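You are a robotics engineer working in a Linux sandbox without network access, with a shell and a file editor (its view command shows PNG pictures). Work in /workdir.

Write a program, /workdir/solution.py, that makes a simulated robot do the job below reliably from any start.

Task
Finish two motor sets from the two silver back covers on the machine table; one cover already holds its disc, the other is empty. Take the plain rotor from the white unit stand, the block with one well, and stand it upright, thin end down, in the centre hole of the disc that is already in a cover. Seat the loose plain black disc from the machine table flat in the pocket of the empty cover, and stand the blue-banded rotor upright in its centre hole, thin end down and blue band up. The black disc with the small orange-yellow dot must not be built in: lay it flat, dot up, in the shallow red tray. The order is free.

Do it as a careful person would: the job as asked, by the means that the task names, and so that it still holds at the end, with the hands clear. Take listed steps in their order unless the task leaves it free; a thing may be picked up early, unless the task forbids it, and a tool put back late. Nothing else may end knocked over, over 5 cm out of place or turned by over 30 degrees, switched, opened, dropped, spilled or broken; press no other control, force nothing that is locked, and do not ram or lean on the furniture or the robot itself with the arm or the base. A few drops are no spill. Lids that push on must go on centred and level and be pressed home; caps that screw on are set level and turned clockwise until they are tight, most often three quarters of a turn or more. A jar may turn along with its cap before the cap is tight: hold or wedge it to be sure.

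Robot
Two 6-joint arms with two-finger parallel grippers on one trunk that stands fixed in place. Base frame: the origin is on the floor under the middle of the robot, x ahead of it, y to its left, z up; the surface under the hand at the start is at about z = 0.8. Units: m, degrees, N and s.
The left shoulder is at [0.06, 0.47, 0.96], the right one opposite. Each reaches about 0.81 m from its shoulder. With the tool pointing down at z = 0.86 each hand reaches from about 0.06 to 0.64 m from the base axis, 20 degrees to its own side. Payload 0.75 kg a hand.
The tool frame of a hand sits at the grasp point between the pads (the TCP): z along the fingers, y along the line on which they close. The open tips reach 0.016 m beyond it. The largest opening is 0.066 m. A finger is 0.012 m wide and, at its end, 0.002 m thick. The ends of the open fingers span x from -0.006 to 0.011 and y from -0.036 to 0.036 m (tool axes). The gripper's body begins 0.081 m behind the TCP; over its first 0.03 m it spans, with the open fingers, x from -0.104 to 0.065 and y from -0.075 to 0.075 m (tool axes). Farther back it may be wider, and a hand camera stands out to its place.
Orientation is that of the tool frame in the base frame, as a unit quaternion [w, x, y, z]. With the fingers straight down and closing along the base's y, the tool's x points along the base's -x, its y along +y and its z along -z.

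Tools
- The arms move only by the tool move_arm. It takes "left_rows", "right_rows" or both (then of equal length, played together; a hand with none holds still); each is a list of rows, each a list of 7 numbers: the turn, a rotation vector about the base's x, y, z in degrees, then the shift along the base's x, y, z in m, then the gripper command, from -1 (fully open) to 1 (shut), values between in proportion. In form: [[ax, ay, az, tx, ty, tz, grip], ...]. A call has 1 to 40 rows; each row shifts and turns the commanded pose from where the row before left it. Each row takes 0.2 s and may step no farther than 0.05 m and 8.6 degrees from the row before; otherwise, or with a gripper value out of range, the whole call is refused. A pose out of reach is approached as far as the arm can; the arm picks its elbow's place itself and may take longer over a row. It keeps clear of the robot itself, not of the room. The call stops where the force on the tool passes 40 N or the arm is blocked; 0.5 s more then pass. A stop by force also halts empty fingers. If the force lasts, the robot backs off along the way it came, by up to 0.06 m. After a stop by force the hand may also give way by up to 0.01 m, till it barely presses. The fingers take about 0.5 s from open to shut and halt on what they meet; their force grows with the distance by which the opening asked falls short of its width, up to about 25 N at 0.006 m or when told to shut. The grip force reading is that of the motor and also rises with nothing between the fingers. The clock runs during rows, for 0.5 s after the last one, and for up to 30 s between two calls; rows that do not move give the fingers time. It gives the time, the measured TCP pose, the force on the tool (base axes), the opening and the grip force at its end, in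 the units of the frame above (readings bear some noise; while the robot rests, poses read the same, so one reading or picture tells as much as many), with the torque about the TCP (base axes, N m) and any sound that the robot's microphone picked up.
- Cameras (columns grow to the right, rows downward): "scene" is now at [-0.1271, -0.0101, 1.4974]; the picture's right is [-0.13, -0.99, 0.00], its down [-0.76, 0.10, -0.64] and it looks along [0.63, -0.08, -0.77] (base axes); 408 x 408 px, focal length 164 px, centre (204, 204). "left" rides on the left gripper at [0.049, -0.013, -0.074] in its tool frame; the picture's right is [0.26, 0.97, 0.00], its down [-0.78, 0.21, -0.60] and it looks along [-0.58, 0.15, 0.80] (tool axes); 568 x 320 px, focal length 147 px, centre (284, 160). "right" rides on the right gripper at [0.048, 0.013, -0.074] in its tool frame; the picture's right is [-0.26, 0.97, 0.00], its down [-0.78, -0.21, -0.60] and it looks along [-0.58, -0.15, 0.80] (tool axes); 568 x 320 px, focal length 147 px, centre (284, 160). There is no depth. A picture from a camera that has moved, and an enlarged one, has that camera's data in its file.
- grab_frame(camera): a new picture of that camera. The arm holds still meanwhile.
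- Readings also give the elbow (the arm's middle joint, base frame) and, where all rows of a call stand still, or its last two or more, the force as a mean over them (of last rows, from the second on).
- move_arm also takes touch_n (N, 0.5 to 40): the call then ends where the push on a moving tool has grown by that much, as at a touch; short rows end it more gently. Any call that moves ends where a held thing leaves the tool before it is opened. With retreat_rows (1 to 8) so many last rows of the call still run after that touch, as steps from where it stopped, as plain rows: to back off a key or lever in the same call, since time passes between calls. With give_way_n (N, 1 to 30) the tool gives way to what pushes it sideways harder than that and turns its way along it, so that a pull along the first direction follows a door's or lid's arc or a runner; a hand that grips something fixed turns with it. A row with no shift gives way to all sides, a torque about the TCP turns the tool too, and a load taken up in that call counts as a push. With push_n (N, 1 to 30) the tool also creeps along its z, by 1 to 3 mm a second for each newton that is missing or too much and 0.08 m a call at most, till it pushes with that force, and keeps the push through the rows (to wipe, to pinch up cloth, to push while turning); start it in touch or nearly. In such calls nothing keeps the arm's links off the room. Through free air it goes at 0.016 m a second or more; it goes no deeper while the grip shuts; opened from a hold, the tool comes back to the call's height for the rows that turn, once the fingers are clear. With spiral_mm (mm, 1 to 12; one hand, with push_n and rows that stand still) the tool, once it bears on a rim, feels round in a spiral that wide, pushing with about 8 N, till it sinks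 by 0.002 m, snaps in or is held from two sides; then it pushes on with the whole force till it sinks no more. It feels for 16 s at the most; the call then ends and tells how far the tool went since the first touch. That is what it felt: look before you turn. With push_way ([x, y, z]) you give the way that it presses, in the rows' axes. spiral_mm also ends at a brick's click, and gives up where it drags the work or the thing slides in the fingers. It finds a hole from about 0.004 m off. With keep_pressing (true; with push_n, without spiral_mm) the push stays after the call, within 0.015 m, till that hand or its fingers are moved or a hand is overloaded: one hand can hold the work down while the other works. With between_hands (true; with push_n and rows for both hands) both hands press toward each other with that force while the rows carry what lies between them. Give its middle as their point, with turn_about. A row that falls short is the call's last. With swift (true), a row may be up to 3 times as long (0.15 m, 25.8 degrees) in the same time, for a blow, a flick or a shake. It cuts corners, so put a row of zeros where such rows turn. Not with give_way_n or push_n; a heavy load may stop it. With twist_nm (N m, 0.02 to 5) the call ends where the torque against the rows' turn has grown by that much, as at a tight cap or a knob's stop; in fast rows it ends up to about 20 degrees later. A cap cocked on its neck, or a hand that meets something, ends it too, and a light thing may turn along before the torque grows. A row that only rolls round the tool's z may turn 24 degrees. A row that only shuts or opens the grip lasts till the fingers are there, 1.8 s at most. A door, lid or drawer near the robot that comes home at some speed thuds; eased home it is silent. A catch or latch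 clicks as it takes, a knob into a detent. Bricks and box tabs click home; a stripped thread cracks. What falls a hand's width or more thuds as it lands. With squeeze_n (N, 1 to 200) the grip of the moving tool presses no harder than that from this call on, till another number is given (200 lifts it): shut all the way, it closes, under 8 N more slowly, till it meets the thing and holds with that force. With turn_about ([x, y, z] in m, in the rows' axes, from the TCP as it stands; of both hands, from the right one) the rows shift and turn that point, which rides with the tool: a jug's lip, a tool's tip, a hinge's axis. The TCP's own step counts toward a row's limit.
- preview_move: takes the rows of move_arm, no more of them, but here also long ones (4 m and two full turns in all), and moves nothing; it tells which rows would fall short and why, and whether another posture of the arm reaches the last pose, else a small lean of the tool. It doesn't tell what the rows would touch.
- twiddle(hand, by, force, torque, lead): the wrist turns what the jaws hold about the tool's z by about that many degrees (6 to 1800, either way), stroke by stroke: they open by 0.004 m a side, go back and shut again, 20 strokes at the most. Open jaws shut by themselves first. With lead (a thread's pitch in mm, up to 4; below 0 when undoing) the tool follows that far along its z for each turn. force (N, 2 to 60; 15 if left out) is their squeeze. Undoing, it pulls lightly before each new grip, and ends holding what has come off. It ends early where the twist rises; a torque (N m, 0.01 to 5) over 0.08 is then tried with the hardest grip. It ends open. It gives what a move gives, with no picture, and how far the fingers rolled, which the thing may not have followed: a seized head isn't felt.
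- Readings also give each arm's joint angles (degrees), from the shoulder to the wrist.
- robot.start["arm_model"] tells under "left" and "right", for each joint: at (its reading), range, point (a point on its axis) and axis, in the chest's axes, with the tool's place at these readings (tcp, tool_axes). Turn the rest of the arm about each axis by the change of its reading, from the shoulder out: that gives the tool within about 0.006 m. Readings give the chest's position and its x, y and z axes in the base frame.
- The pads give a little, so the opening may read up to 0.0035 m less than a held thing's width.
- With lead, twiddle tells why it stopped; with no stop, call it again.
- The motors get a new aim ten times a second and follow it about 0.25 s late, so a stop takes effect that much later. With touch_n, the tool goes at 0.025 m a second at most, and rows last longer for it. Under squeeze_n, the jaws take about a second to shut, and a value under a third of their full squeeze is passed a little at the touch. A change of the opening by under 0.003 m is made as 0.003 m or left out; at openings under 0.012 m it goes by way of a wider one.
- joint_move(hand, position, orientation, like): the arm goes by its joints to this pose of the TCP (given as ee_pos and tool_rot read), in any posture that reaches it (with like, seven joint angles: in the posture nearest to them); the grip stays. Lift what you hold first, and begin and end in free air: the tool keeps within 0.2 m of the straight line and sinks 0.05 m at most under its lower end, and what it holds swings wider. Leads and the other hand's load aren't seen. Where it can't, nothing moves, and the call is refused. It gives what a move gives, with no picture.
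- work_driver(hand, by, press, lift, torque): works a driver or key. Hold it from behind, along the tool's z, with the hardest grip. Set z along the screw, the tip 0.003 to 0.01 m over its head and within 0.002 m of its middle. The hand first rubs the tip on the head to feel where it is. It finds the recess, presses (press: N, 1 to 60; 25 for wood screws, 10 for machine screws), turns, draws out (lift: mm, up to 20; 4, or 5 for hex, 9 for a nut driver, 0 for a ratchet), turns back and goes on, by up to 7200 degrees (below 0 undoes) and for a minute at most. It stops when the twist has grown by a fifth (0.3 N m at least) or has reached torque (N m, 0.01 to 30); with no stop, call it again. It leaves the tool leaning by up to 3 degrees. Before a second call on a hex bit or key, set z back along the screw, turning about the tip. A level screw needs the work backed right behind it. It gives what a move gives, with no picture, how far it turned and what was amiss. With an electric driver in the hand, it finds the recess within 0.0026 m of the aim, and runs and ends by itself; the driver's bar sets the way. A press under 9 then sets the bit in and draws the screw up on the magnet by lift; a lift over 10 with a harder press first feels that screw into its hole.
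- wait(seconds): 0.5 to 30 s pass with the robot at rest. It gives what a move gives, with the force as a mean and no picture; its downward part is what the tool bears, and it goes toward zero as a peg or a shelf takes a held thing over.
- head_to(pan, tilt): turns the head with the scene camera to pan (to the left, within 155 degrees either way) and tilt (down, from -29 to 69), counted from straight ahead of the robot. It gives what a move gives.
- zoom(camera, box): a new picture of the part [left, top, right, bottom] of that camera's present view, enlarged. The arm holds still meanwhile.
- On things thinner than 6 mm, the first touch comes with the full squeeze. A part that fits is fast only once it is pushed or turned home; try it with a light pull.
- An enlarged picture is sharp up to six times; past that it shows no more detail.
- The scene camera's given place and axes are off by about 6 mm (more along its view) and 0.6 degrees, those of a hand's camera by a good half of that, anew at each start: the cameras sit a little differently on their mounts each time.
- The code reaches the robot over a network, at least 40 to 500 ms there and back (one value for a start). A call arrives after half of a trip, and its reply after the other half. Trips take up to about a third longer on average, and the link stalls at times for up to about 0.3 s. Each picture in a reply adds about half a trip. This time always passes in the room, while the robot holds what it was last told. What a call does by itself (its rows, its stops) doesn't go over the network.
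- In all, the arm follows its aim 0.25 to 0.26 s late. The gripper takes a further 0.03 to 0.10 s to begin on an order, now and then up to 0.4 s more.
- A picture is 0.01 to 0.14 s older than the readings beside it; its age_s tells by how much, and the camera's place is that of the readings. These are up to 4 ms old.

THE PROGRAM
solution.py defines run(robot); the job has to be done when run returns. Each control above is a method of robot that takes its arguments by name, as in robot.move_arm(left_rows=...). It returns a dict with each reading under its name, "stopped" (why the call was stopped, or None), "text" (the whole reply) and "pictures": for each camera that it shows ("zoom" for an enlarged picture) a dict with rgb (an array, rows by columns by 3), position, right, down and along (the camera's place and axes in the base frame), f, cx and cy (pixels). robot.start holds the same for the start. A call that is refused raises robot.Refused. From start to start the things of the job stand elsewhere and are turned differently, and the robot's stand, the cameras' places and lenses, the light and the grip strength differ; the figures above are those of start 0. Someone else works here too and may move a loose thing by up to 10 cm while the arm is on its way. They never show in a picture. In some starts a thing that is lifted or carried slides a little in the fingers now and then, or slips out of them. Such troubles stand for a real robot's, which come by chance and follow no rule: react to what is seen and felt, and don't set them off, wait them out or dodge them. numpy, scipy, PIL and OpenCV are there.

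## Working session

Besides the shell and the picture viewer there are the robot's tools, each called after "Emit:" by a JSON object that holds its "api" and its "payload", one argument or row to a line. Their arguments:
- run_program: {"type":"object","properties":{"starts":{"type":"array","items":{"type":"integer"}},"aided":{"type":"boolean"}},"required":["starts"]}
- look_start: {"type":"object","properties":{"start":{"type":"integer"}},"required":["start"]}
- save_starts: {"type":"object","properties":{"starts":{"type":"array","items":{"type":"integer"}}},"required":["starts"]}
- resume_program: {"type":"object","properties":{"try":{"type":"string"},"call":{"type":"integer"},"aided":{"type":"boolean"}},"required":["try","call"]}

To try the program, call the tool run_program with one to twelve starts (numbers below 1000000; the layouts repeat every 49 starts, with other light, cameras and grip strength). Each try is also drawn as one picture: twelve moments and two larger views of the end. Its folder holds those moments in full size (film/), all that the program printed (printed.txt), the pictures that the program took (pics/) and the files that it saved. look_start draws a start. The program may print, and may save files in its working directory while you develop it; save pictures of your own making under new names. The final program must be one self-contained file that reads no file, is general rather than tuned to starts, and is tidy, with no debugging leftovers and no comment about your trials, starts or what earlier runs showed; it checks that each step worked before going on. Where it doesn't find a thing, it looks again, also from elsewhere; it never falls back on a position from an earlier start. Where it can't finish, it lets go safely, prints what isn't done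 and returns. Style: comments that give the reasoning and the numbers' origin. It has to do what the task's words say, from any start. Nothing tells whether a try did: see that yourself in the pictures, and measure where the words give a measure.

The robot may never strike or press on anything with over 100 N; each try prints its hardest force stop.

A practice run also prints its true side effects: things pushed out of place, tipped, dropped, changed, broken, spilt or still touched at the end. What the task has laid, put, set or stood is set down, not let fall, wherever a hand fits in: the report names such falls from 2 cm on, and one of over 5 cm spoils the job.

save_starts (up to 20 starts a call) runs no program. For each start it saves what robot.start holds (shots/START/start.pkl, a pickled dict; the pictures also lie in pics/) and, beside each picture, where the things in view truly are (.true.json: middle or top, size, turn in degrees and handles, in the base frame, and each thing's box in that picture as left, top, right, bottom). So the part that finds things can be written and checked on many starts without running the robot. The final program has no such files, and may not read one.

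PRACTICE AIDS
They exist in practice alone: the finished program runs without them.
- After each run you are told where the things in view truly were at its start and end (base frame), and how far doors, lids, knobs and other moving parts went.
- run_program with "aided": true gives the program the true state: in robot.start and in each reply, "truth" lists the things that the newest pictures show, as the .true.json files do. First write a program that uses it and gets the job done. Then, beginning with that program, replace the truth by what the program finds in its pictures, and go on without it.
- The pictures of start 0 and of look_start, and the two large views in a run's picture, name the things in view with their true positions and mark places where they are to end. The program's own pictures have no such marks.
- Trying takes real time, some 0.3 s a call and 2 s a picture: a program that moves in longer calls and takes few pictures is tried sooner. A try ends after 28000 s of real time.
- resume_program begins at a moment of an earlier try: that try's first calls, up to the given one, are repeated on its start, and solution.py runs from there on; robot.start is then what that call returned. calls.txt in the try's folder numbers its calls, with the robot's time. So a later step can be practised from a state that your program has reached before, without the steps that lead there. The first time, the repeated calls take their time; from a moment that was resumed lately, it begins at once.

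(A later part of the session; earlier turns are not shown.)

```bash
cd /workdir/dev; cat parts/10_geometry.py parts/50_arm.py
```

```text
"""Finish two motor sets: a disc and an upright rotor in each cover, the dotted disc in the tray.

A rotor's foot finds its hole only from 1.5 mm off, while the arms read wrong by millimetres and
degrees and have no usable force sense. So the job is done by sight:

* Each part has a model outline, which is fitted to the edges of enlarged pictures.
* One Kalman filter holds the parts' poses together with the errors of the arms and the cameras.
  What is held and where it is to go are seen in the same picture, so these errors cancel.
* Hand, grip and way are chosen by the room that they leave and by what the shoulder can lift.
* Each step is checked. After any trouble the table is surveyed again and the job goes on from
  what is seen there. It ends when a last look from the head shows everything in place.

Lengths are in metres and angles in radians; a pose is a 4 x 4 matrix, and a twist is a shift
followed by a rotation vector.
"""

import collections
import contextlib
import functools
import itertools

import cv2
import numpy as np
from scipy.spatial.transform import Rotation

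MM = 0.001
DEG = np.pi / 180
UP = np.array([0.0, 0.0, 1.0])
TABLE_Z = 0.8           # as the task gives it; the filter refines it


class Trouble(Exception):
    """A step did not come out as it should; the text says what was seen."""


# ---------------------------------------------------------------- geometry

def rot(vector):
    """Rotation matrix of a rotation vector."""
    return cv2.Rodrigues(np.asarray(vector, float))[0]


def rotvec(matrix):
    """Rotation vector of a rotation matrix (the direct form is exact for small turns)."""
    cos = (np.trace(matrix) - 1) / 2
    if cos < -0.9:
        return Rotation.from_matrix(matrix).as_rotvec()
    skew = (matrix - matrix.T)[[2, 0, 1], [1, 2, 0]] / 2
    sin = np.linalg.norm(skew)
    return skew * (np.arctan2(sin, cos) / sin if sin > 1e-9 else 1.0)


def unit(v):
    return np.asarray(v, float) / np.linalg.norm(v, axis=-1, keepdims=True)


def frame(place=(0, 0, 0), axes=None):
    pose = np.eye(4)
    pose[:3, 3] = place
    if axes is not None:
        pose[:3, :3] = axes
    return pose


def inverse(pose):
    return frame(-pose[:3, :3].T @ pose[:3, 3], pose[:3, :3].T)


def apply(pose, points):
    return np.asarray(points) @ pose[:3, :3].T + pose[:3, 3]


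def nudged(pose, twist):
    """The pose shifted by twist[:3] and turned about its own origin by twist[3:]."""
    return frame(pose[:3, 3] + twist[:3], rot(twist[3:]) @ pose[:3, :3])


def corrected(pose, twist):
    """The same for a twist in the pose's own axes."""
    return pose @ nudged(np.eye(4), twist)


def shifted(pose, shift):
    return frame(pose[:3, 3] + shift, pose[:3, :3])


def upright_at(pose):
    """A frame with the base's axes at the origin of a pose, in that pose's coordinates."""
    return frame(axes=pose[:3, :3].T)


def twist_between(start, end):
    return np.r_[end[:3, 3] - start[:3, 3], rotvec(end[:3, :3] @ start[:3, :3].T)]


def spreads(shift_mm, turn_degrees):
    """Spread of a twist: three shifts and three turns, each given once for all or singly."""
    return np.r_[np.ones(3) * shift_mm * MM, np.ones(3) * turn_degrees * DEG]


def attitude(heading, lean):
    """Tool axes with the fingers leaning from straight down toward a heading, the jaws level.

    With a positive lean the hand's camera is on the low side and looks under what is held.
    """
    return rot(heading * UP) @ rot([0, -lean, 0]) @ np.diag([-1.0, 1.0, -1.0])


def bearing(v):
    return np.arctan2(v[1], v[0])


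def angle_about(axis, start, end):
    """The turn about an axis that brings one direction nearest to another."""
    return np.arctan2(np.linalg.det([axis, start, end]), start @ end - (axis @ start) * (axis @ end))


def tilt_of(pose):
    return np.arccos(np.clip(pose[2, 2], -1, 1))


def circle(count):
    """Level unit vectors all round."""
    angles = np.arange(count) * 2 * np.pi / count
    return np.stack([np.cos(angles), np.sin(angles), 0 * angles], 1)


class Chain:
    """One arm's kinematics in the base frame, from the model that the robot reports."""

    JOINTS = [0, 1, 3, 4, 5, 6]     # the third of the seven readings is a fixed joint

    def __init__(self, start, side):
        model = start["arm_model"][side]
        chest = np.array(start["chest position"])
        self.at = np.radians(model["at"])[self.JOINTS]
        self.points = np.array(model["point"])[self.JOINTS] + chest
        self.axes = unit(np.array(model["axis"])[self.JOINTS])
        left, _, right = np.linalg.svd(np.array(model["tool_axes"]).T)
        self.tool = frame(np.array(model["tcp"]) + chest, left @ right)
        self.shoulder = self.points[1]
        self.range = np.radians(model["range"])[self.JOINTS]
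        # Plans keep off the joint stops, off the stretched elbow (straight at 11 degrees) and
        # off the straight wrist, where the robot's own solver would flip the forearm.
        self.roomy = self.range + np.array([4, -4]) * DEG
        self.roomy[2, 0] = 24 * DEG
        self.roomy[3] = -140 * DEG, 140 * DEG
        self.roomy[4, 0] = 16 * DEG

    def forward(self, joints):
        """Tool pose, and the place and direction of each joint's axis."""
        turn, shift = np.eye(3), np.zeros(3)
        points, axes = np.empty((6, 3)), np.empty((6, 3))
        for i in range(6):
            points[i], axes[i] = turn @ self.points[i] + shift, turn @ self.axes[i]
            turn = turn @ rot(self.axes[i] * (joints[i] - self.at[i]))
            shift = points[i] - turn @ self.points[i]
        return frame(shift, turn) @ self.tool, points, axes

    def pose(self, joints):
        return self.forward(joints)[0]

    def jacobian(self, joints):
        pose, points, axes = self.forward(joints)
        return pose, np.vstack([np.cross(axes, pose[:3, 3] - points).T, axes.T])

    def torques(self, joints, load):
        """Gravity's torque on each joint (N m): of the arm itself, and of a load (kg) at the TCP.

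        The masses of upper arm, forearm and hand are those usual for an arm of this build.
        """
        pose, points, axes = self.forward(joints)
        shoulder, elbow, wrist = points[[1, 2, 4]]
        places = np.array([0.26 * shoulder + 0.74 * elbow, 0.37 * elbow + 0.63 * wrist,
                           (wrist + pose[:3, 3]) / 2, pose[:3, 3]])
        per_kg = (np.cross(places[:, None] - points, -9.81 * UP) * axes).sum(2)
        per_kg[0, 2:] = per_kg[1, 3:] = 0
        return np.array([0.79, 0.74, 0.7]) @ per_kg[:3], load * per_kg[3]

    def solve(self, goal):
        """Joint angles for a tool pose, elbow up and wrist bent forward; None if out of reach.

        The wrist's three axes meet in a point, so each joint in turn has one thing to aim.
        """
        shoulder, elbow, wrist = self.points[[1, 2, 4]]
        target = apply(goal @ inverse(self.tool), wrist) - shoulder
        upper, fore = np.linalg.norm([elbow - shoulder, wrist - elbow], axis=1)
        cos_bend = (target @ target - upper ** 2 - fore ** 2) / (2 * upper * fore)
        if abs(cos_bend) > 1:
            return None
        joints = self.at.copy()
        joints[2] += np.arccos(cos_bend) - angle_about(self.axes[2], elbow - shoulder, wrist - elbow)
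        for i, column in ((0, None), (1, None), (3, 2), (4, 2), (5, 0)):
            pose, points, axes = self.forward(joints)
            now, wanted = (points[4] - shoulder, target) if i < 2 else (pose[:3, column], goal[:3, column])
            joints[i] += angle_about(axes[i], now, wanted)
        return (joints + np.pi) % (2 * np.pi) - np.pi


# ---------------------------------------------------------------- one arm

class Arm:
    """Where the tool truly is, and how to bring it somewhere in spite of the joints' friction.

    The joints read wrong by a fixed angle each (zero), the tool lies a little off even then
    (wander), and the camera sits a little off its place (mount). All three are in the belief.
    """

    # Friction holds a joint until the command leads it by this much, either way. The
    # shoulder's grows with its torque.
    PLAY = np.array([0.14, 0.45, 0.42, 0.18, 0.24, 0.2]) * DEG
    PLAY_PER_NM = np.array([0, 0.12, 0, 0.1, 0, 0]) * DEG
    # How far a joint sinks under a load's torque, and under the arm's own, which is mostly balanced.
    GIVE_PER_NM = np.array([0, 0.38, 0.2, 0.8, 0.5, 0.5]) * DEG
    OWN_GIVE_PER_NM = np.array([0, 0.19, 0.06, 0.8, 0.45, 0]) * DEG
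    # A rotor is near the payload. Above about 11.3 N m (as Chain.torques counts them) the
    # shoulder still holds and sinks, but no longer rises.
    SHOULDER_LIMIT = 10.7
    # Below this reading of the elbow, the friction of shoulder and elbow (4 and 2 N m) reads as
    # over 40 N if they pull opposite ways. So an idle one leans the other's way, by this much of
    # its play; the elbow's play is no more than the doubt in its aim.
    STRAIGHT, LEAN = 46 * DEG, np.array([0.6, 2.0])
    # A joint that is moved at all sticks again about this far from where it should.
    SCATTER = np.array([0.06, 0.11, 0.12, 0.2, 0.2, 0.18]) * DEG
    # Spreads, from the errors that the task states: 2 to 6 degrees at the tool, most of it
    # in the roll of the forearm; 3 mm (more along its view) and 0.3 degrees at the camera.
    ZERO = np.array([1.5, 1.0, 1.2, 3.5, 1.5, 1.5]) * DEG
    WANDER, MOUNT = spreads(1.2, 0.5), spreads((3, 3, 5), 0.3)

    def __init__(self, robot, belief, side):
        self.robot, self.belief, self.side = robot, belief, side
        self.chain = Chain(robot.start, side)
        self.keys = [(side, "zero"), (side, "wander"), (side, "mount")]
        for key, sigma in zip(self.keys, (self.ZERO, self.WANDER, self.MOUNT)):
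            belief.reset(key, sigma)
        self.read_pose = self.reading(robot.start)
        self.mount = inverse(self.read_pose) @ View(robot.start["pictures"][side]).read_pose
        self.friction, self.limit = np.ones(6), self.SHOULDER_LIMIT
        self.grip, self.held, self.held_width = -1.0, None, 0.0
        self.borne = 1.0        # the share of the held thing's weight that the arm takes
        self.note(robot.start)
        self.take_over()

    def take_over(self):
        """At the start and after a stop the command counts from the measured pose, though the arm
        has already sunk: by about 0.7 of its sag, as friction bears the rest."""
        sag = twist_between(self.read_pose, self.chain.pose(self.aim(self.joints)))
        self.command, self.bias = self.read_pose, -0.7 * self.as_bias(sag)

    def as_bias(self, twist):
        """The bias of the command is a shift, and a turn in the tool's own axes."""
        return np.r_[twist[:3], twist[3:] @ self.read_pose[:3, :3]]

    def reading(self, reply):
        w, x, y, z = reply[self.side + "_tool_rot"]
        return frame(reply[self.side + "_ee_pos"], Rotation.from_quat([x, y, z, w]).as_matrix())

    def note(self, reply):
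        self.rounded = np.radians(reply[self.side + "_joint angles"])[Chain.JOINTS]
        self.opening = reply[self.side + "_gripper_width"]
        self.note_pose(self.reading(reply))

    def note_pose(self, pose):
        travel = np.linalg.norm(twist_between(self.read_pose, pose) * [1, 1, 1, 0.2, 0.2, 0.2])
        self.belief.fade(self.keys[1], np.exp(-travel / 0.25), self.WANDER)
        # The joints are reported to 0.1 degrees, which is a millimetre at the tool; the pose,
        # good to 0.1 mm and 0.07 degrees, supplies the finer part.
        rough, jacobian = self.chain.jacobian(self.rounded)
        spread = np.diag(spreads(0.1, 0.07) ** 2) / (0.03 * DEG) ** 2
        finer = jacobian.T @ np.linalg.solve(jacobian @ jacobian.T + spread, twist_between(rough, pose))
        self.joints, self.read_pose = self.rounded + finer, pose

    def tool_at(self, joints):
        return nudged(self.chain.pose(joints + self.belief[self.keys[0]]), self.belief[self.keys[1]])

    @property
    def tool(self):
        return self.tool_at(self.joints)

    @property
    def camera_in_tool(self):
        return corrected(self.mount, self.belief[self.keys[2]])

    def in_range(self, joints, leeway=0.0):
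        low, high = self.chain.roomy.T
        return ((joints > low - leeway) & (joints < high + leeway)).all()

    def joints_for(self, goal, leeway=0.0):
        """The readings at which the tool truly is at the goal, or None if there are none."""
        joints = self.chain.solve(nudged(goal, -self.belief[self.keys[1]]))
        if joints is None:
            return None
        joints = joints - self.belief[self.keys[0]]
        return joints if self.in_range(joints, leeway) else None

    def torques(self, joints, thing=None):
        thing = thing or self.held
        return self.chain.torques(joints, self.borne * thing.shape.MASS if thing else 0.0)

    def overload(self, joints, thing=None):
        """By how much the shoulder is too weak to rise here with a thing (or with what it holds)."""
        return sum(self.torques(joints, thing))[1] - self.limit

    def can_go(self, joints, onward):
        return onward[1] >= joints[1] or self.overload(joints) < 0

    def aim(self, joints, way=0.0):
        """The command that holds the joints at these readings, or draws them along a way."""
        own, load = self.torques(joints)
        sag = self.OWN_GIVE_PER_NM * own + self.GIVE_PER_NM * load
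        return joints - sag + way * self.friction * (self.PLAY + self.PLAY_PER_NM * np.abs(own + load))

    def send(self, aims):
        """Command these joint angles, a row each."""
        rows = []
        for aim in aims:
            goal = shifted(self.chain.pose(aim), self.bias[:3]) @ frame(axes=rot(self.bias[3:]))
            step = twist_between(self.command, goal)
            parts = int(max(np.linalg.norm(step[:3]) / 0.048, np.linalg.norm(step[3:]) / (8.3 * DEG))) + 1
            rows += [[*(step[3:] / parts / DEG).tolist(), *(step[:3] / parts).tolist(), self.grip]] * parts
            self.command = goal
        for first in range(0, len(rows), 40):
            reply = self.robot.move_arm(**{self.side + "_rows": rows[first:first + 40]})
            self.note(reply)
            if reply["stopped"]:
                self.take_over()
                raise Trouble(f"the {self.side} arm stopped: {reply['stopped']}")

    def staggered(self, path):
        """Where shoulder and straight elbow would turn opposite ways, the one that raises the hand goes first."""
        steps, result = np.diff(path, axis=0), [path[0]]
        opposed = (steps[:, 1] * steps[:, 2] < 0) & (np.minimum(path[:-1, 2], path[1:, 2]) < self.STRAIGHT)
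        raising = opposed * np.where(steps[:, 1] < 0, 1, 2)
        for joint, rows in itertools.groupby(range(len(steps)), raising.__getitem__):
            stretch, first = path[1:][list(rows)], np.arange(6) == joint
            if joint:
                stretch = np.vstack([np.where(first, stretch, result[-1]), np.where(first, stretch[-1], stretch)])
            result += list(stretch)
        return np.array(result)

    def follow(self, path, free=True):
        """Go through these joint readings; free means that the hand touches nothing.

        Each joint's command leads it by its play and its sag. At the end the lead is taken
        back, or the joint would creep on. What is still missing then corrects the lead.
        """
        path = np.vstack([self.joints, path])
        path = self.staggered(path) if free else path
        ways = np.tanh(np.diff(path, axis=0) / (0.01 * DEG))
        aims, last = [], None
        for before, joints, lead in zip(path, path[1:], ways.copy()):
            is_straight = free and min(before[2], joints[2]) < self.STRAIGHT
            if is_straight:
                lead[1:3] += self.LEAN * (1 - np.abs(lead[1:3])) * lead[2:0:-1]
            if last is None:    # take up the play first
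                aims.append(self.aim(before, 0.8 * lead))
            elif is_straight and np.abs(lead - last)[1:3].max() > 1:    # slowly, as the shoulder trails
                aims += [self.aim(before, between) for between in np.linspace(last, lead, 5)]
            aims.append(self.aim(joints, lead))
            last = lead
        self.send([*aims, aims[-1], self.aim(path[-1])])
        short = (path[-1] - self.joints) * np.abs(ways[-1])
        if short[1] < -1.5 * DEG and self.overload(self.joints) > -1.5:     # it stalls sooner than thought
            self.limit += min(0, self.overload(self.joints) - 0.4)
        elif free:
            if np.abs(path[-1] - path[0]).max() < 2 * DEG:  # the sag is unchanged, so doubt the friction too
                play = np.abs(aims[-1] - self.aim(path[-1])) + 0.1 * DEG
                self.friction = np.clip(self.friction + 0.25 * ways[-1] * short / play, 0.7, 1.4)
                short = 0.6 * short
            self.bias = self.bias + self.as_bias(self.chain.jacobian(self.joints)[1] @ (0.7 * short))
            self.bias = np.clip(self.bias, -spreads((25, 25, 45), 6), spreads(25, 6))

    def miss(self, joints, part, goal):
        """What a part (a frame in the tool) lacks of a goal, as a twist, and its Jacobian.

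        Discs and rotors are round, so a turn about the part's z does not count as a miss.
        """
        tool, jacobian = self.tool_at(joints), self.chain.jacobian(joints + self.belief[self.keys[0]])[1]
        pose = tool @ part
        jacobian[:3] += np.cross(jacobian[3:].T, pose[:3, 3] - tool[:3, 3]).T
        return np.r_[goal[:3, 3] - pose[:3, 3], np.cross(pose[:3, 2], goal[:3, 2])], jacobian

    def step_by(self, chosen, error, jacobian, tolerance):
        """The step of some joints that best removes an error, and what it is expected to leave."""
        error, rates = error / tolerance, jacobian * chosen / tolerance[:, None]
        step = np.linalg.solve(rates.T @ rates + np.eye(6) / (3 * DEG) ** 2, rates.T @ error)
        return step, ((error - rates @ step) ** 2).sum() + ((rates * self.SCATTER) ** 2).sum()

    def line(self, part, goal, step=10 * MM, tolerance=spreads(0.1, (0.1, 0.1, 3)), free=True):
        """Bring a part straight to a goal. Where the shoulder cannot rise, the hand swings
        round the part's axis, which lets the elbow do the lifting."""
        start = self.tool @ part
        twist = self.miss(self.joints, part, goal)[0]
        count = int(max(np.linalg.norm(twist[:3]) / step, np.linalg.norm(twist[3:]) / (3 * DEG))) + 1
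        path = [self.joints]
        for k in range(count):
            waypoint = nudged(start, twist * (k + 1) / count)
            for chosen in (1, 1, 1, 1, 1, 1), (1, 0, 1, 1, 1, 1):
                joints = path[-1]
                for _ in range(3):
                    joints = joints + self.step_by(chosen, *self.miss(joints, part, waypoint), tolerance)[0]
                if self.can_go(path[-1], joints):
                    break
            if not self.in_range(joints, 10 * DEG):
                raise Trouble(f"the {self.side} arm does not reach")
            path.append(joints)
        self.follow(path[1:], free)

    def shift(self, shift, **options):
        part = upright_at(self.tool)
        self.line(part, shifted(self.tool @ part, shift), **options)

    def drag(self, shift):
        """Slide the held thing over the table, which bears most of its weight."""
        self.borne = 0.3
        try:
            self.shift(shift, step=5 * MM, free=False)
        finally:
            self.borne = 1.0

    def edge_toward(self, part, goal, tolerance):
        """A small move, by those joints whose help is worth more than their scatter."""
        miss = self.miss(self.joints, part, goal)
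        options = [self.step_by(chosen, *miss, tolerance) for chosen in itertools.product((0, 1), repeat=6)][1:]
        ends = (self.joints + step for step, _ in sorted(options, key=lambda option: option[1]))
        self.follow([next(end for end in ends if self.can_go(self.joints, end))])

    def settle(self, part, goal, tolerance, tries=6):
        """Correct until a part is within the tolerance of its goal; whether it is."""
        for count in range(tries + 1):
            error = self.miss(self.joints, part, goal)[0] / tolerance
            if max(np.hypot(*error[:2]), np.abs(error[2:]).max()) < 1:
                return True
            if count < tries:
                self.edge_toward(part, goal, tolerance)
        return False

    def arc(self, part):
        """How a part moves for each unit that the shoulder alone raises it."""
        rates = self.miss(self.joints, part, self.tool)[1][:3, 1]
        return rates / rates[2]

    def dip(self, part, goal):
        """Lower a part to a goal's height by the shoulder alone, on its known arc.

        Two joints never break free together, and the part would stray by 2 mm on the way.
        """
        error, jacobian = self.miss(self.joints, part, goal)
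        self.follow([self.joints + np.eye(6)[1] * max(error[2] / jacobian[2, 1], 0.1 * DEG)], free=False)

    def set_jaws(self, opening):
        """Open to a width, or shut with 0. The command is linear from 66 mm to nothing."""
        self.grip = float(np.clip(1 - opening / (33 * MM), -1, 1))
        self.send([self.aim(self.joints)] * 4)
```

Emit:
{"api": "run_program", "payload": {
  "starts": [109,110,111,112,113,115,116,117,118,119,120,121],
  "aided": true
}}

```text
start 109: the program ran to its end; ended at 309 s after 173 calls; force stops 1, the hardest at 40 N; side effects: none; picture: runs/047_start109/film.png
truly, at the start (base frame, m): rotor middle [0.527, 0.065, 0.912], turned -90.0 degrees; inertia disc bore top [0.465, 0.23, 0.798], turned -102.0 degrees; inertia disc middle [0.364, -0.255, 0.804], turned -164.0 degrees; back cover pocket top [0.507, -0.063, 0.813], turned -10.0 degrees; blue banded rotor middle [0.505, -0.252, 0.82], turned -90.0 degrees; inertia disc bore top [0.364, -0.255, 0.785], turned 19.0 degrees; test disc middle [0.348, 0.087, 0.806], turned -95.0 degrees; red reject tray top [0.726, -0.263, 0.803], turned 45.0 degrees; bench scale middle [0.46, -0.45, 0.809], turned -90.0 degrees; bench scale tare button middle [0.374, -0.505, 0.819], slid to -0.0 (shut 0.0, open 0.002); back cover middle [0.507, -0.063, 0.812], turned -8.0 degrees; arbor press ram middle [0.71, -0.45, 1.123], slid to 0.0 (shut 0.0, open 0.039); red reject tray middle [0.726, -0.263, 0.815], turned 45.0 degrees; white unit stand middle [0.527, 0.065, 0.834], turned -90.0 degrees; top drawer middle [0.486, 0.626, 0.637], slid to 0.0 (shut 0.0, open 0.34); arbor press lever middle [0.716, -0.495, 1.228], turned to -0.0 degrees (shut 0.0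, open 90.0)
truly, at the end (base frame, m): rotor middle [0.465, 0.23, 0.88], turned -108.0 degrees; inertia disc bore top [0.466, 0.23, 0.798], turned -102.0 degrees; inertia disc middle [0.508, -0.065, 0.817], turned -179.0 degrees; back cover pocket top [0.508, -0.065, 0.813], turned -11.0 degrees; blue banded rotor middle [0.508, -0.065, 0.88], turned 70.0 degrees; inertia disc bore top [0.508, -0.065, 0.798], turned 4.0 degrees; test disc middle [0.709, -0.279, 0.81], turned -137.0 degrees; red reject tray top [0.726, -0.263, 0.803], turned 45.0 degrees; bench scale tare button middle [0.374, -0.505, 0.819], slid to -0.0 (shut 0.0, open 0.002); bench scale middle [0.46, -0.45, 0.809], turned -90.0 degrees; gauge measure button middle [0.395, -0.668, 0.842], slid to -0.0 (shut 0.0, open 0.004); inertia disc middle [0.466, 0.23, 0.817], turned -90.0 degrees; back cover middle [0.465, 0.23, 0.812], turned -90.0 degrees; arbor press ram middle [0.71, -0.45, 1.123], slid to 0.0 (shut 0.0, open 0.039); press power switch middle [0.626, 0.25, 0.844], turned to 90.0 degrees (shut 0.0, open 90.0); arbor press lever middle [0.716, -0.495, 1.228], turned to -0.0 degrees (shut 0.0, open 90.0)
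truly, parts that move: bench scale tare button slides from 0 (shut) to 2 (open) mm: -0 at the start, -0 to -0 on the way, -0 at the end; arbor press ram slides from 0 (shut) to 39 (open) mm: 0 at the start, 0 to 0 on the way, 0 at the end; top drawer slides from 0 (shut) to 340 (open) mm: 0 at the start, 0 to 0 on the way, 0 at the end; arbor press lever turns from 0 (shut) to 90 (open) degrees: -0 at the start, -0 to -0 on the way, -0 at the end; gauge measure button slides from 0 (shut) to 4 (open) mm: -0 at the start, -0 to -0 on the way, -0 at the end; gauge probe slides from 0 (shut) to 60 (open) mm: -0 at the start, -0 to -0 on the way, -0 at the end; gauge air valve turns from 0 (shut) to 90 (open) degrees: 0 at the start, 0 to 0 on the way, 0 at the end; press power switch turns from 0 (shut) to 90 (open) degrees: 90 at the start, 90 to 90 on the way, 90 at the end
the right camera does not show the plain disc where it should be
the right arm stopped: stopped in row 4 (right hand): the force on the tool passed its limit at 40 N (the readings are from after the stop); the commanded pose is now the measured one

start 110: the program ran to its end; ended at 331 s after 158 calls; force stops 0; side effects: none; picture: runs/047_start110/film.png
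truly, at the start (base frame, m): rotor middle [0.477, 0.065, 0.912], turned -90.0 degrees; inertia disc bore top [0.415, 0.23, 0.798], turned -102.0 degrees; inertia disc middle [0.328, -0.134, 0.804], turned -45.0 degrees; back cover pocket top [0.471, -0.06, 0.813], turned -44.0 degrees; blue banded rotor middle [0.455, -0.252, 0.82], turned -90.0 degrees; inertia disc bore top [0.328, -0.134, 0.785], turned 138.0 degrees; test disc middle [0.322, 0.027, 0.806], turned 73.0 degrees; red reject tray top [0.693, -0.219, 0.803], turned -161.0 degrees; bench scale middle [0.41, -0.45, 0.809], turned -90.0 degrees; arbor press ram middle [0.66, -0.45, 1.123], slid to 0.0 (shut 0.0, open 0.039); back cover middle [0.471, -0.06, 0.812], turned -42.0 degrees; bench scale tare button middle [0.324, -0.505, 0.819], slid to -0.0 (shut 0.0, open 0.002); red reject tray middle [0.693, -0.219, 0.815], turned -161.0 degrees; arbor press lever middle [0.666, -0.495, 1.228], turned to -0.0 degrees (shut 0.0, open 90.0); top drawer middle [0.436, 0.626, 0.637], slid to 0.0 (shut 0.0, open 0.34); green rack middle [0.595, 0.01, 0.811], turned -90.0 degrees
truly, at the end (base frame, m): rotor middle [0.416, 0.23, 0.88], turned -109.0 degrees; inertia disc bore top [0.416, 0.23, 0.798], turned -103.0 degrees; inertia disc middle [0.471, -0.059, 0.817], turned -47.0 degrees; back cover pocket top [0.471, -0.06, 0.813], turned -45.0 degrees; blue banded rotor middle [0.472, -0.059, 0.88], turned 82.0 degrees; inertia disc bore top [0.471, -0.059, 0.798], turned 136.0 degrees; test disc middle [0.668, -0.228, 0.81], turned 43.0 degrees; red reject tray top [0.693, -0.219, 0.803], turned -161.0 degrees; bench scale tare button middle [0.324, -0.505, 0.819], slid to -0.0 (shut 0.0, open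 0.002); bench scale middle [0.41, -0.45, 0.809], turned -90.0 degrees; gauge measure button middle [0.345, -0.668, 0.842], slid to -0.0 (shut 0.0, open 0.004); inertia disc middle [0.416, 0.23, 0.817], turned -91.0 degrees; gauge probe middle [0.4, -0.744, 0.955], slid to -0.0 (shut 0.0, open 0.06); back cover middle [0.415, 0.23, 0.812], turned -90.0 degrees; arbor press ram middle [0.66, -0.45, 1.123], slid to 0.0 (shut 0.0, open 0.039); press power switch middle [0.576, 0.25, 0.844], turned to 90.0 degrees (shut 0.0, open 90.0)
truly, parts that move: arbor press ram slides from 0 (shut) to 39 (open) mm: 0 at the start, 0 to 0 on the way, 0 at the end; bench scale tare button slides from 0 (shut) to 2 (open) mm: -0 at the start, -0 to -0 on the way, -0 at the end; arbor press lever turns from 0 (shut) to 90 (open) degrees: -0 at the start, -0 to -0 on the way, -0 at the end; top drawer slides from 0 (shut) to 340 (open) mm: 0 at the start, 0 to 0 on the way, 0 at the end; gauge measure button slides from 0 (shut) to 4 (open) mm: -0 at the start, -0 to -0 on the way, -0 at the end; gauge probe slides from 0 (shut) to 60 (open) mm: -0 at the start, -0 to -0 on the way, -0 at the end; gauge air valve turns from 0 (shut) to 90 (open) degrees: 0 at the start, 0 to 0 on the way, 0 at the end; press power switch turns from 0 (shut) to 90 (open) degrees: 90 at the start, 90 to 90 on the way, 90 at the end

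start 111: the program ran to its end; ended at 324 s after 196 calls; force stops 0; side effects: none; picture: runs/047_start111/film.png
truly, at the start (base frame, m): rotor middle [0.477, 0.015, 0.912], turned -90.0 degrees; inertia disc bore top [0.415, 0.18, 0.798], turned -102.0 degrees; inertia disc middle [0.323, -0.206, 0.804], turned -137.0 degrees; back cover pocket top [0.45, -0.129, 0.813], turned 98.0 degrees; blue banded rotor middle [0.455, -0.303, 0.82], turned -90.0 degrees; inertia disc bore top [0.323, -0.206, 0.785], turned 46.0 degrees; test disc middle [0.333, -0.07, 0.806], turned -96.0 degrees; red reject tray top [0.721, -0.269, 0.803], turned -12.0 degrees; back cover middle [0.45, -0.129, 0.812], turned 100.0 degrees; top drawer middle [0.436, 0.576, 0.637], slid to 0.0 (shut 0.0, open 0.34); bench scale middle [0.41, -0.5, 0.809], turned -90.0 degrees; arbor press ram middle [0.66, -0.5, 1.123], slid to 0.0 (shut 0.0, open 0.039); bench scale tare button middle [0.324, -0.555, 0.819], slid to -0.0 (shut 0.0, open 0.002); white unit stand middle [0.477, 0.015, 0.834], turned -90.0 degrees
truly, at the end (base frame, m): rotor middle [0.415, 0.18, 0.88], turned -174.0 degrees; inertia disc bore top [0.415, 0.18, 0.798], turned -102.0 degrees; inertia disc middle [0.451, -0.128, 0.817], turned -140.0 degrees; back cover pocket top [0.451, -0.128, 0.813], turned 98.0 degrees; blue banded rotor middle [0.451, -0.128, 0.88], turned -121.0 degrees; inertia disc bore top [0.451, -0.128, 0.798], turned 43.0 degrees; test disc middle [0.696, -0.265, 0.81], turned -104.0 degrees; red reject tray top [0.721, -0.269, 0.803], turned -12.0 degrees; bench scale middle [0.41, -0.5, 0.809], turned -90.0 degrees; bench scale tare button middle [0.324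, -0.555, 0.819], slid to -0.0 (shut 0.0, open 0.002); gauge measure button middle [0.345, -0.718, 0.842], slid to -0.0 (shut 0.0, open 0.004); arbor press ram middle [0.66, -0.5, 1.123], slid to 0.0 (shut 0.0, open 0.039); inertia disc middle [0.415, 0.18, 0.817], turned -90.0 degrees; back cover middle [0.415, 0.18, 0.812], turned -90.0 degrees; gauge probe middle [0.4, -0.794, 0.955], slid to -0.0 (shut 0.0, open 0.06); arbor press lever middle [0.666, -0.545, 1.228], turned to -0.0 degrees (shut 0.0, open 90.0)
truly, parts that move: top drawer slides from 0 (shut) to 340 (open) mm: 0 at the start, 0 to 0 on the way, 0 at the end; arbor press ram slides from 0 (shut) to 39 (open) mm: 0 at the start, 0 to 0 on the way, 0 at the end; bench scale tare button slides from 0 (shut) to 2 (open) mm: -0 at the start, -0 to -0 on the way, -0 at the end; gauge measure button slides from 0 (shut) to 4 (open) mm: -0 at the start, -0 to -0 on the way, -0 at the end; gauge probe slides from 0 (shut) to 60 (open) mm: -0 at the start, -0 to -0 on the way, -0 at the end; arbor press lever turns from 0 (shut) to 90 (open) degrees: -0 at the start, -0 to -0 on the way, -0 at the end; index button slides from 0 (shut) to 4 (open) mm: -0 at the start, -0 to -0 on the way, -0 at the end; back button slides from 0 (shut) to 4 (open) mm: -0 at the start, -0 to -0 on the way, -0 at the end
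the right arm stopped: stopped in row 32 (right hand): the held thing left the tool; the commanded pose is now the measured one
the dotted disc is not in the fingers, which read 0 mm
the right camera does not show the blue-banded rotor where it should be

start 112: the program ran to its end; ended at 405 s after 242 calls; force stops 0; side effects: none; picture: runs/047_start112/film.png
truly, at the start (base frame, m): rotor middle [0.477, 0.065, 0.912], turned -90.0 degrees; inertia disc bore top [0.415, 0.23, 0.798], turned -102.0 degrees; inertia disc middle [0.309, -0.205, 0.804], turned 123.0 degrees; back cover pocket top [0.445, -0.162, 0.813], turned 144.0 degrees; blue banded rotor middle [0.455, -0.252, 0.82], turned -90.0 degrees; inertia disc bore top [0.309, -0.205, 0.785], turned -54.0 degrees; test disc middle [0.358, 0.12, 0.806], turned -174.0 degrees; red reject tray top [0.689, -0.277, 0.803], turned -8.0 degrees; index button middle [0.572, 0.45, 0.839], slid to -0.0 (shut 0.0, open 0.004); back cover middle [0.445, -0.162, 0.812], turned 146.0 degrees; top drawer middle [0.436, 0.626, 0.637], slid to 0.0 (shut 0.0, open 0.34); bench scale middle [0.41, -0.45, 0.809], turned -90.0 degrees; bench scale tare button middle [0.324, -0.505, 0.819], slid to -0.0 (shut 0.0, open 0.002); white unit stand middle [0.477, 0.065, 0.834], turned -90.0 degrees; arbor press ram middle [0.66, -0.45, 1.123], slid to 0.0 (shut 0.0, open 0.039)
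truly, at the end (base frame, m): rotor middle [0.416, 0.229, 0.88], turned 174.0 degrees; inertia disc bore top [0.415, 0.229, 0.798], turned -102.0 degrees; inertia disc middle [0.447, -0.162, 0.817], turned 165.0 degrees; back cover pocket top [0.447, -0.163, 0.813], turned 144.0 degrees; blue banded rotor middle [0.447, -0.162, 0.88], turned 84.0 degrees; inertia disc bore top [0.447, -0.162, 0.798], turned -12.0 degrees; test disc middle [0.687, -0.278, 0.81], turned 150.0 degrees; red reject tray top [0.689, -0.277, 0.803], turned -8.0 degrees; bench scale tare button middle [0.324, -0.505, 0.819], slid to -0.0 (shut 0.0, open 0.002); bench scale middle [0.41, -0.45, 0.809], turned -90.0 degrees; gauge measure button middle [0.345, -0.668, 0.842], slid to -0.0 (shut 0.0, open 0.004); inertia disc middle [0.415, 0.229, 0.817], turned -90.0 degrees; gauge probe middle [0.4, -0.744, 0.955], slid to -0.0 (shut 0.0, open 0.06); back cover middle [0.415, 0.23, 0.812], turned -90.0 degrees; arbor press ram middle [0.66, -0.45, 1.123], slid to 0.0 (shut 0.0, open 0.039); press power switch middle [0.576, 0.25, 0.844], turned to 90.0 degrees (shut 0.0, open 90.0)
truly, parts that move: index button slides from 0 (shut) to 4 (open) mm: -0 at the start, -0 to -0 on the way, -0 at the end; top drawer slides from 0 (shut) to 340 (open) mm: 0 at the start, 0 to 0 on the way, 0 at the end; bench scale tare button slides from 0 (shut) to 2 (open) mm: -0 at the start, -0 to -0 on the way, -0 at the end; arbor press ram slides from 0 (shut) to 39 (open) mm: 0 at the start, 0 to 0 on the way, 0 at the end; gauge measure button slides from 0 (shut) to 4 (open) mm: -0 at the start, -0 to -0 on the way, -0 at the end; gauge probe slides from 0 (shut) to 60 (open) mm: -0 at the start,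 -0 to -0 on the way, -0 at the end; back button slides from 0 (shut) to 4 (open) mm: -0 at the start, -0 to -0 on the way, -0 at the end; red emergency stop slides from 0 (shut) to 8 (open) mm: 0 at the start, 0 to 0 on the way, 0 at the end
the right arm stopped: stopped in row 12 (right hand): the held thing left the tool; the commanded pose is now the measured one
the plain disc is not in the fingers, which read 0 mm
the right arm stopped: stopped in row 14 (right hand): the held thing left the tool; the commanded pose is now the measured one
the plain disc is not in the fingers, which read 0 mm
the right arm stopped: stopped in row 14 (right hand): the held thing left the tool; the commanded pose is now the measured one
the plain disc is not in the fingers, which read 0 mm

start 113: the program ran to its end; ended at 434 s after 306 calls; force stops 0; side effects: none; picture: runs/047_start113/film.png
truly, at the start (base frame, m): rotor middle [0.477, 0.115, 0.912], turned -90.0 degrees; inertia disc bore top [0.415, 0.28, 0.798], turned -102.0 degrees; inertia disc middle [0.335, -0.048, 0.804], turned 46.0 degrees; back cover pocket top [0.454, -0.085, 0.813], turned -112.0 degrees; blue banded rotor middle [0.455, -0.202, 0.82], turned -90.0 degrees; inertia disc bore top [0.335, -0.048, 0.785], turned -131.0 degrees; test disc middle [0.332, 0.083, 0.806], turned -123.0 degrees; red reject tray top [0.681, -0.198, 0.803], turned 18.0 degrees; back cover middle [0.454, -0.085, 0.812], turned -110.0 degrees; white unit stand middle [0.477, 0.115, 0.834], turned -90.0 degrees; bench scale middle [0.41, -0.4, 0.809], turned -90.0 degrees; green rack middle [0.595, 0.06, 0.811], turned -90.0 degrees; bench scale tare button middle [0.324, -0.455, 0.819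], slid to -0.0 (shut 0.0, open 0.002); red reject tray middle [0.681, -0.198, 0.815], turned 18.0 degrees; top drawer middle [0.436, 0.676, 0.637], slid to 0.0 (shut 0.0, open 0.34); arbor press ram middle [0.66, -0.4, 1.123], slid to 0.0 (shut 0.0, open 0.039)
truly, at the end (base frame, m): rotor middle [0.416, 0.28, 0.88], turned -105.0 degrees; inertia disc bore top [0.415, 0.28, 0.798], turned -102.0 degrees; inertia disc middle [0.455, -0.084, 0.817], turned 31.0 degrees; back cover pocket top [0.454, -0.085, 0.813], turned -111.0 degrees; blue banded rotor middle [0.455, -0.084, 0.88], turned 71.0 degrees; inertia disc bore top [0.455, -0.084, 0.798], turned -146.0 degrees; test disc middle [0.475, -0.018, 0.805], turned 16.0 degrees; red reject tray top [0.681, -0.198, 0.803], turned 18.0 degrees; bench scale tare button middle [0.324, -0.455, 0.819], slid to -0.0 (shut 0.0, open 0.002); bench scale middle [0.41, -0.4, 0.809], turned -90.0 degrees; gauge measure button middle [0.345, -0.618, 0.842], slid to -0.0 (shut 0.0, open 0.004); gauge probe middle [0.4, -0.694, 0.955], slid to -0.0 (shut 0.0, open 0.06); inertia disc middle [0.415, 0.28, 0.817], turned -90.0 degrees; back cover middle [0.415, 0.28, 0.812], turned -90.0 degrees; press button middle [0.572, 0.4, 0.839], slid to -0.0 (shut 0.0, open 0.004); counter reset button middle [0.572, 0.35, 0.839], slid to -0.0 (shut 0.0, open 0.004)
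truly, parts that move: bench scale tare button slides from 0 (shut) to 2 (open) mm: -0 at the start, -0 to -0 on the way, -0 at the end; top drawer slides from 0 (shut) to 340 (open) mm: 0 at the start, 0 to 0 on the way, 0 at the end; arbor press ram slides from 0 (shut) to 39 (open) mm: 0 at the start, 0 to 0 on the way, 0 at the end; gauge measure button slides from 0 (shut) to 4 (open) mm: -0 at the start, -0 to -0 on the way, -0 at the end; gauge probe slides from 0 (shut) to 60 (open) mm: -0 at the start, -0 to -0 on the way, -0 at the end; arbor press lever turns from 0 (shut) to 90 (open) degrees: -0 at the start, -0 to -0 on the way, -0 at the end; gauge air valve turns from 0 (shut) to 90 (open) degrees: 0 at the start, 0 to 0 on the way, 0 at the end; press button slides from 0 (shut) to 4 (open) mm: -0 at the start, -0 to -0 on the way, -0 at the end
the right arm stopped: stopped in row 18 (right hand): the held thing left the tool; the commanded pose is now the measured one
the dotted disc is not in the fingers, which read 0 mm
Not done: the dotted disc is not seen in place in the tray.

start 115: the program ran to its end; ended at 370 s after 208 calls; force stops 0; side effects: none; picture: runs/047_start115/film.png
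truly, at the start (base frame, m): rotor middle [0.477, 0.065, 0.912], turned -90.0 degrees; inertia disc bore top [0.415, 0.23, 0.798], turned -102.0 degrees; inertia disc middle [0.315, -0.169, 0.804], turned -174.0 degrees; back cover pocket top [0.466, -0.154, 0.813], turned 106.0 degrees; blue banded rotor middle [0.455, -0.252, 0.82], turned -90.0 degrees; inertia disc bore top [0.315, -0.169, 0.785], turned 9.0 degrees; test disc middle [0.339, 0.125, 0.806], turned -109.0 degrees; red reject tray top [0.709, -0.255, 0.803], turned 159.0 degrees; back cover middle [0.466, -0.154, 0.812], turned 108.0 degrees; top drawer middle [0.436, 0.626, 0.637], slid to 0.0 (shut 0.0, open 0.34); bench scale middle [0.41, -0.45, 0.809], turned -90.0 degrees; white unit stand middle [0.477, 0.065, 0.834], turned -90.0 degrees; bench scale tare button middle [0.324, -0.505, 0.819], slid to -0.0 (shut 0.0, open 0.002); arbor press ram middle [0.66, -0.45, 1.123], slid to 0.0 (shut 0.0, open 0.039)
truly, at the end (base frame, m): rotor middle [0.417, 0.229, 0.88], turned 177.0 degrees; inertia disc bore top [0.416, 0.23, 0.798], turned -103.0 degrees; inertia disc middle [0.466, -0.153, 0.817], turned 170.0 degrees; back cover pocket top [0.466, -0.154, 0.813], turned 106.0 degrees; blue banded rotor middle [0.466, -0.153, 0.88], turned 84.0 degrees; inertia disc bore top [0.466, -0.153, 0.798], turned -7.0 degrees; test disc middle [0.687, -0.247, 0.81], turned 178.0 degrees; red reject tray top [0.709, -0.255, 0.803], turned 159.0 degrees; bench scale tare button middle [0.324, -0.505, 0.819], slid to -0.0 (shut 0.0, open 0.002); bench scale middle [0.41, -0.45, 0.809], turned -90.0 degrees; gauge measure button middle [0.345, -0.668, 0.842], slid to -0.0 (shut 0.0, open 0.004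); inertia disc middle [0.416, 0.23, 0.817], turned -91.0 degrees; back cover middle [0.416, 0.23, 0.812], turned -90.0 degrees; gauge probe middle [0.4, -0.744, 0.955], slid to -0.0 (shut 0.0, open 0.06); arbor press ram middle [0.66, -0.45, 1.123], slid to 0.0 (shut 0.0, open 0.039); arbor press lever middle [0.666, -0.495, 1.228], turned to -0.0 degrees (shut 0.0, open 90.0)
truly, parts that move: top drawer slides from 0 (shut) to 340 (open) mm: 0 at the start, 0 to 0 on the way, 0 at the end; bench scale tare button slides from 0 (shut) to 2 (open) mm: -0 at the start, -0 to -0 on the way, -0 at the end; arbor press ram slides from 0 (shut) to 39 (open) mm: 0 at the start, 0 to 0 on the way, 0 at the end; gauge measure button slides from 0 (shut) to 4 (open) mm: -0 at the start, -0 to -0 on the way, -0 at the end; gauge probe slides from 0 (shut) to 60 (open) mm: -0 at the start, -0 to -0 on the way, -0 at the end; arbor press lever turns from 0 (shut) to 90 (open) degrees: -0 at the start, -0 to -0 on the way, -0 at the end; index button slides from 0 (shut) to 4 (open) mm: -0 at the start, -0 to -0 on the way, -0 at the end; back button slides from 0 (shut) to 4 (open) mm: -0 at the start, -0 to -0 on the way, -0 at the end
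the left camera does not show the plain rotor where it should be
the right camera does not show the dotted disc where it should be

start 116: the program ran to its end; ended at 335 s after 194 calls; force stops 0; side effects: none; picture: runs/047_start116/film.png
truly, at the start (base frame, m): rotor middle [0.527, 0.065, 0.912], turned -90.0 degrees; inertia disc bore top [0.465, 0.23, 0.798], turned -102.0 degrees; inertia disc middle [0.35, -0.11, 0.804], turned 96.0 degrees; back cover pocket top [0.495, -0.075, 0.813], turned 20.0 degrees; blue banded rotor middle [0.505, -0.253, 0.82], turned -90.0 degrees; inertia disc bore top [0.35, -0.11, 0.785], turned -81.0 degrees; test disc middle [0.399, 0.072, 0.806], turned -80.0 degrees; red reject tray top [0.698, -0.262, 0.803], turned -20.0 degrees; back cover middle [0.495, -0.075, 0.812], turned 22.0 degrees; top drawer middle [0.486, 0.626, 0.637], slid to 0.0 (shut 0.0, open 0.34); bench scale middle [0.46, -0.45, 0.809], turned -90.0 degrees; bench scale tare button middle [0.374, -0.505, 0.819], slid to -0.0 (shut 0.0, open 0.002); white unit stand middle [0.527, 0.065, 0.834], turned -90.0 degrees
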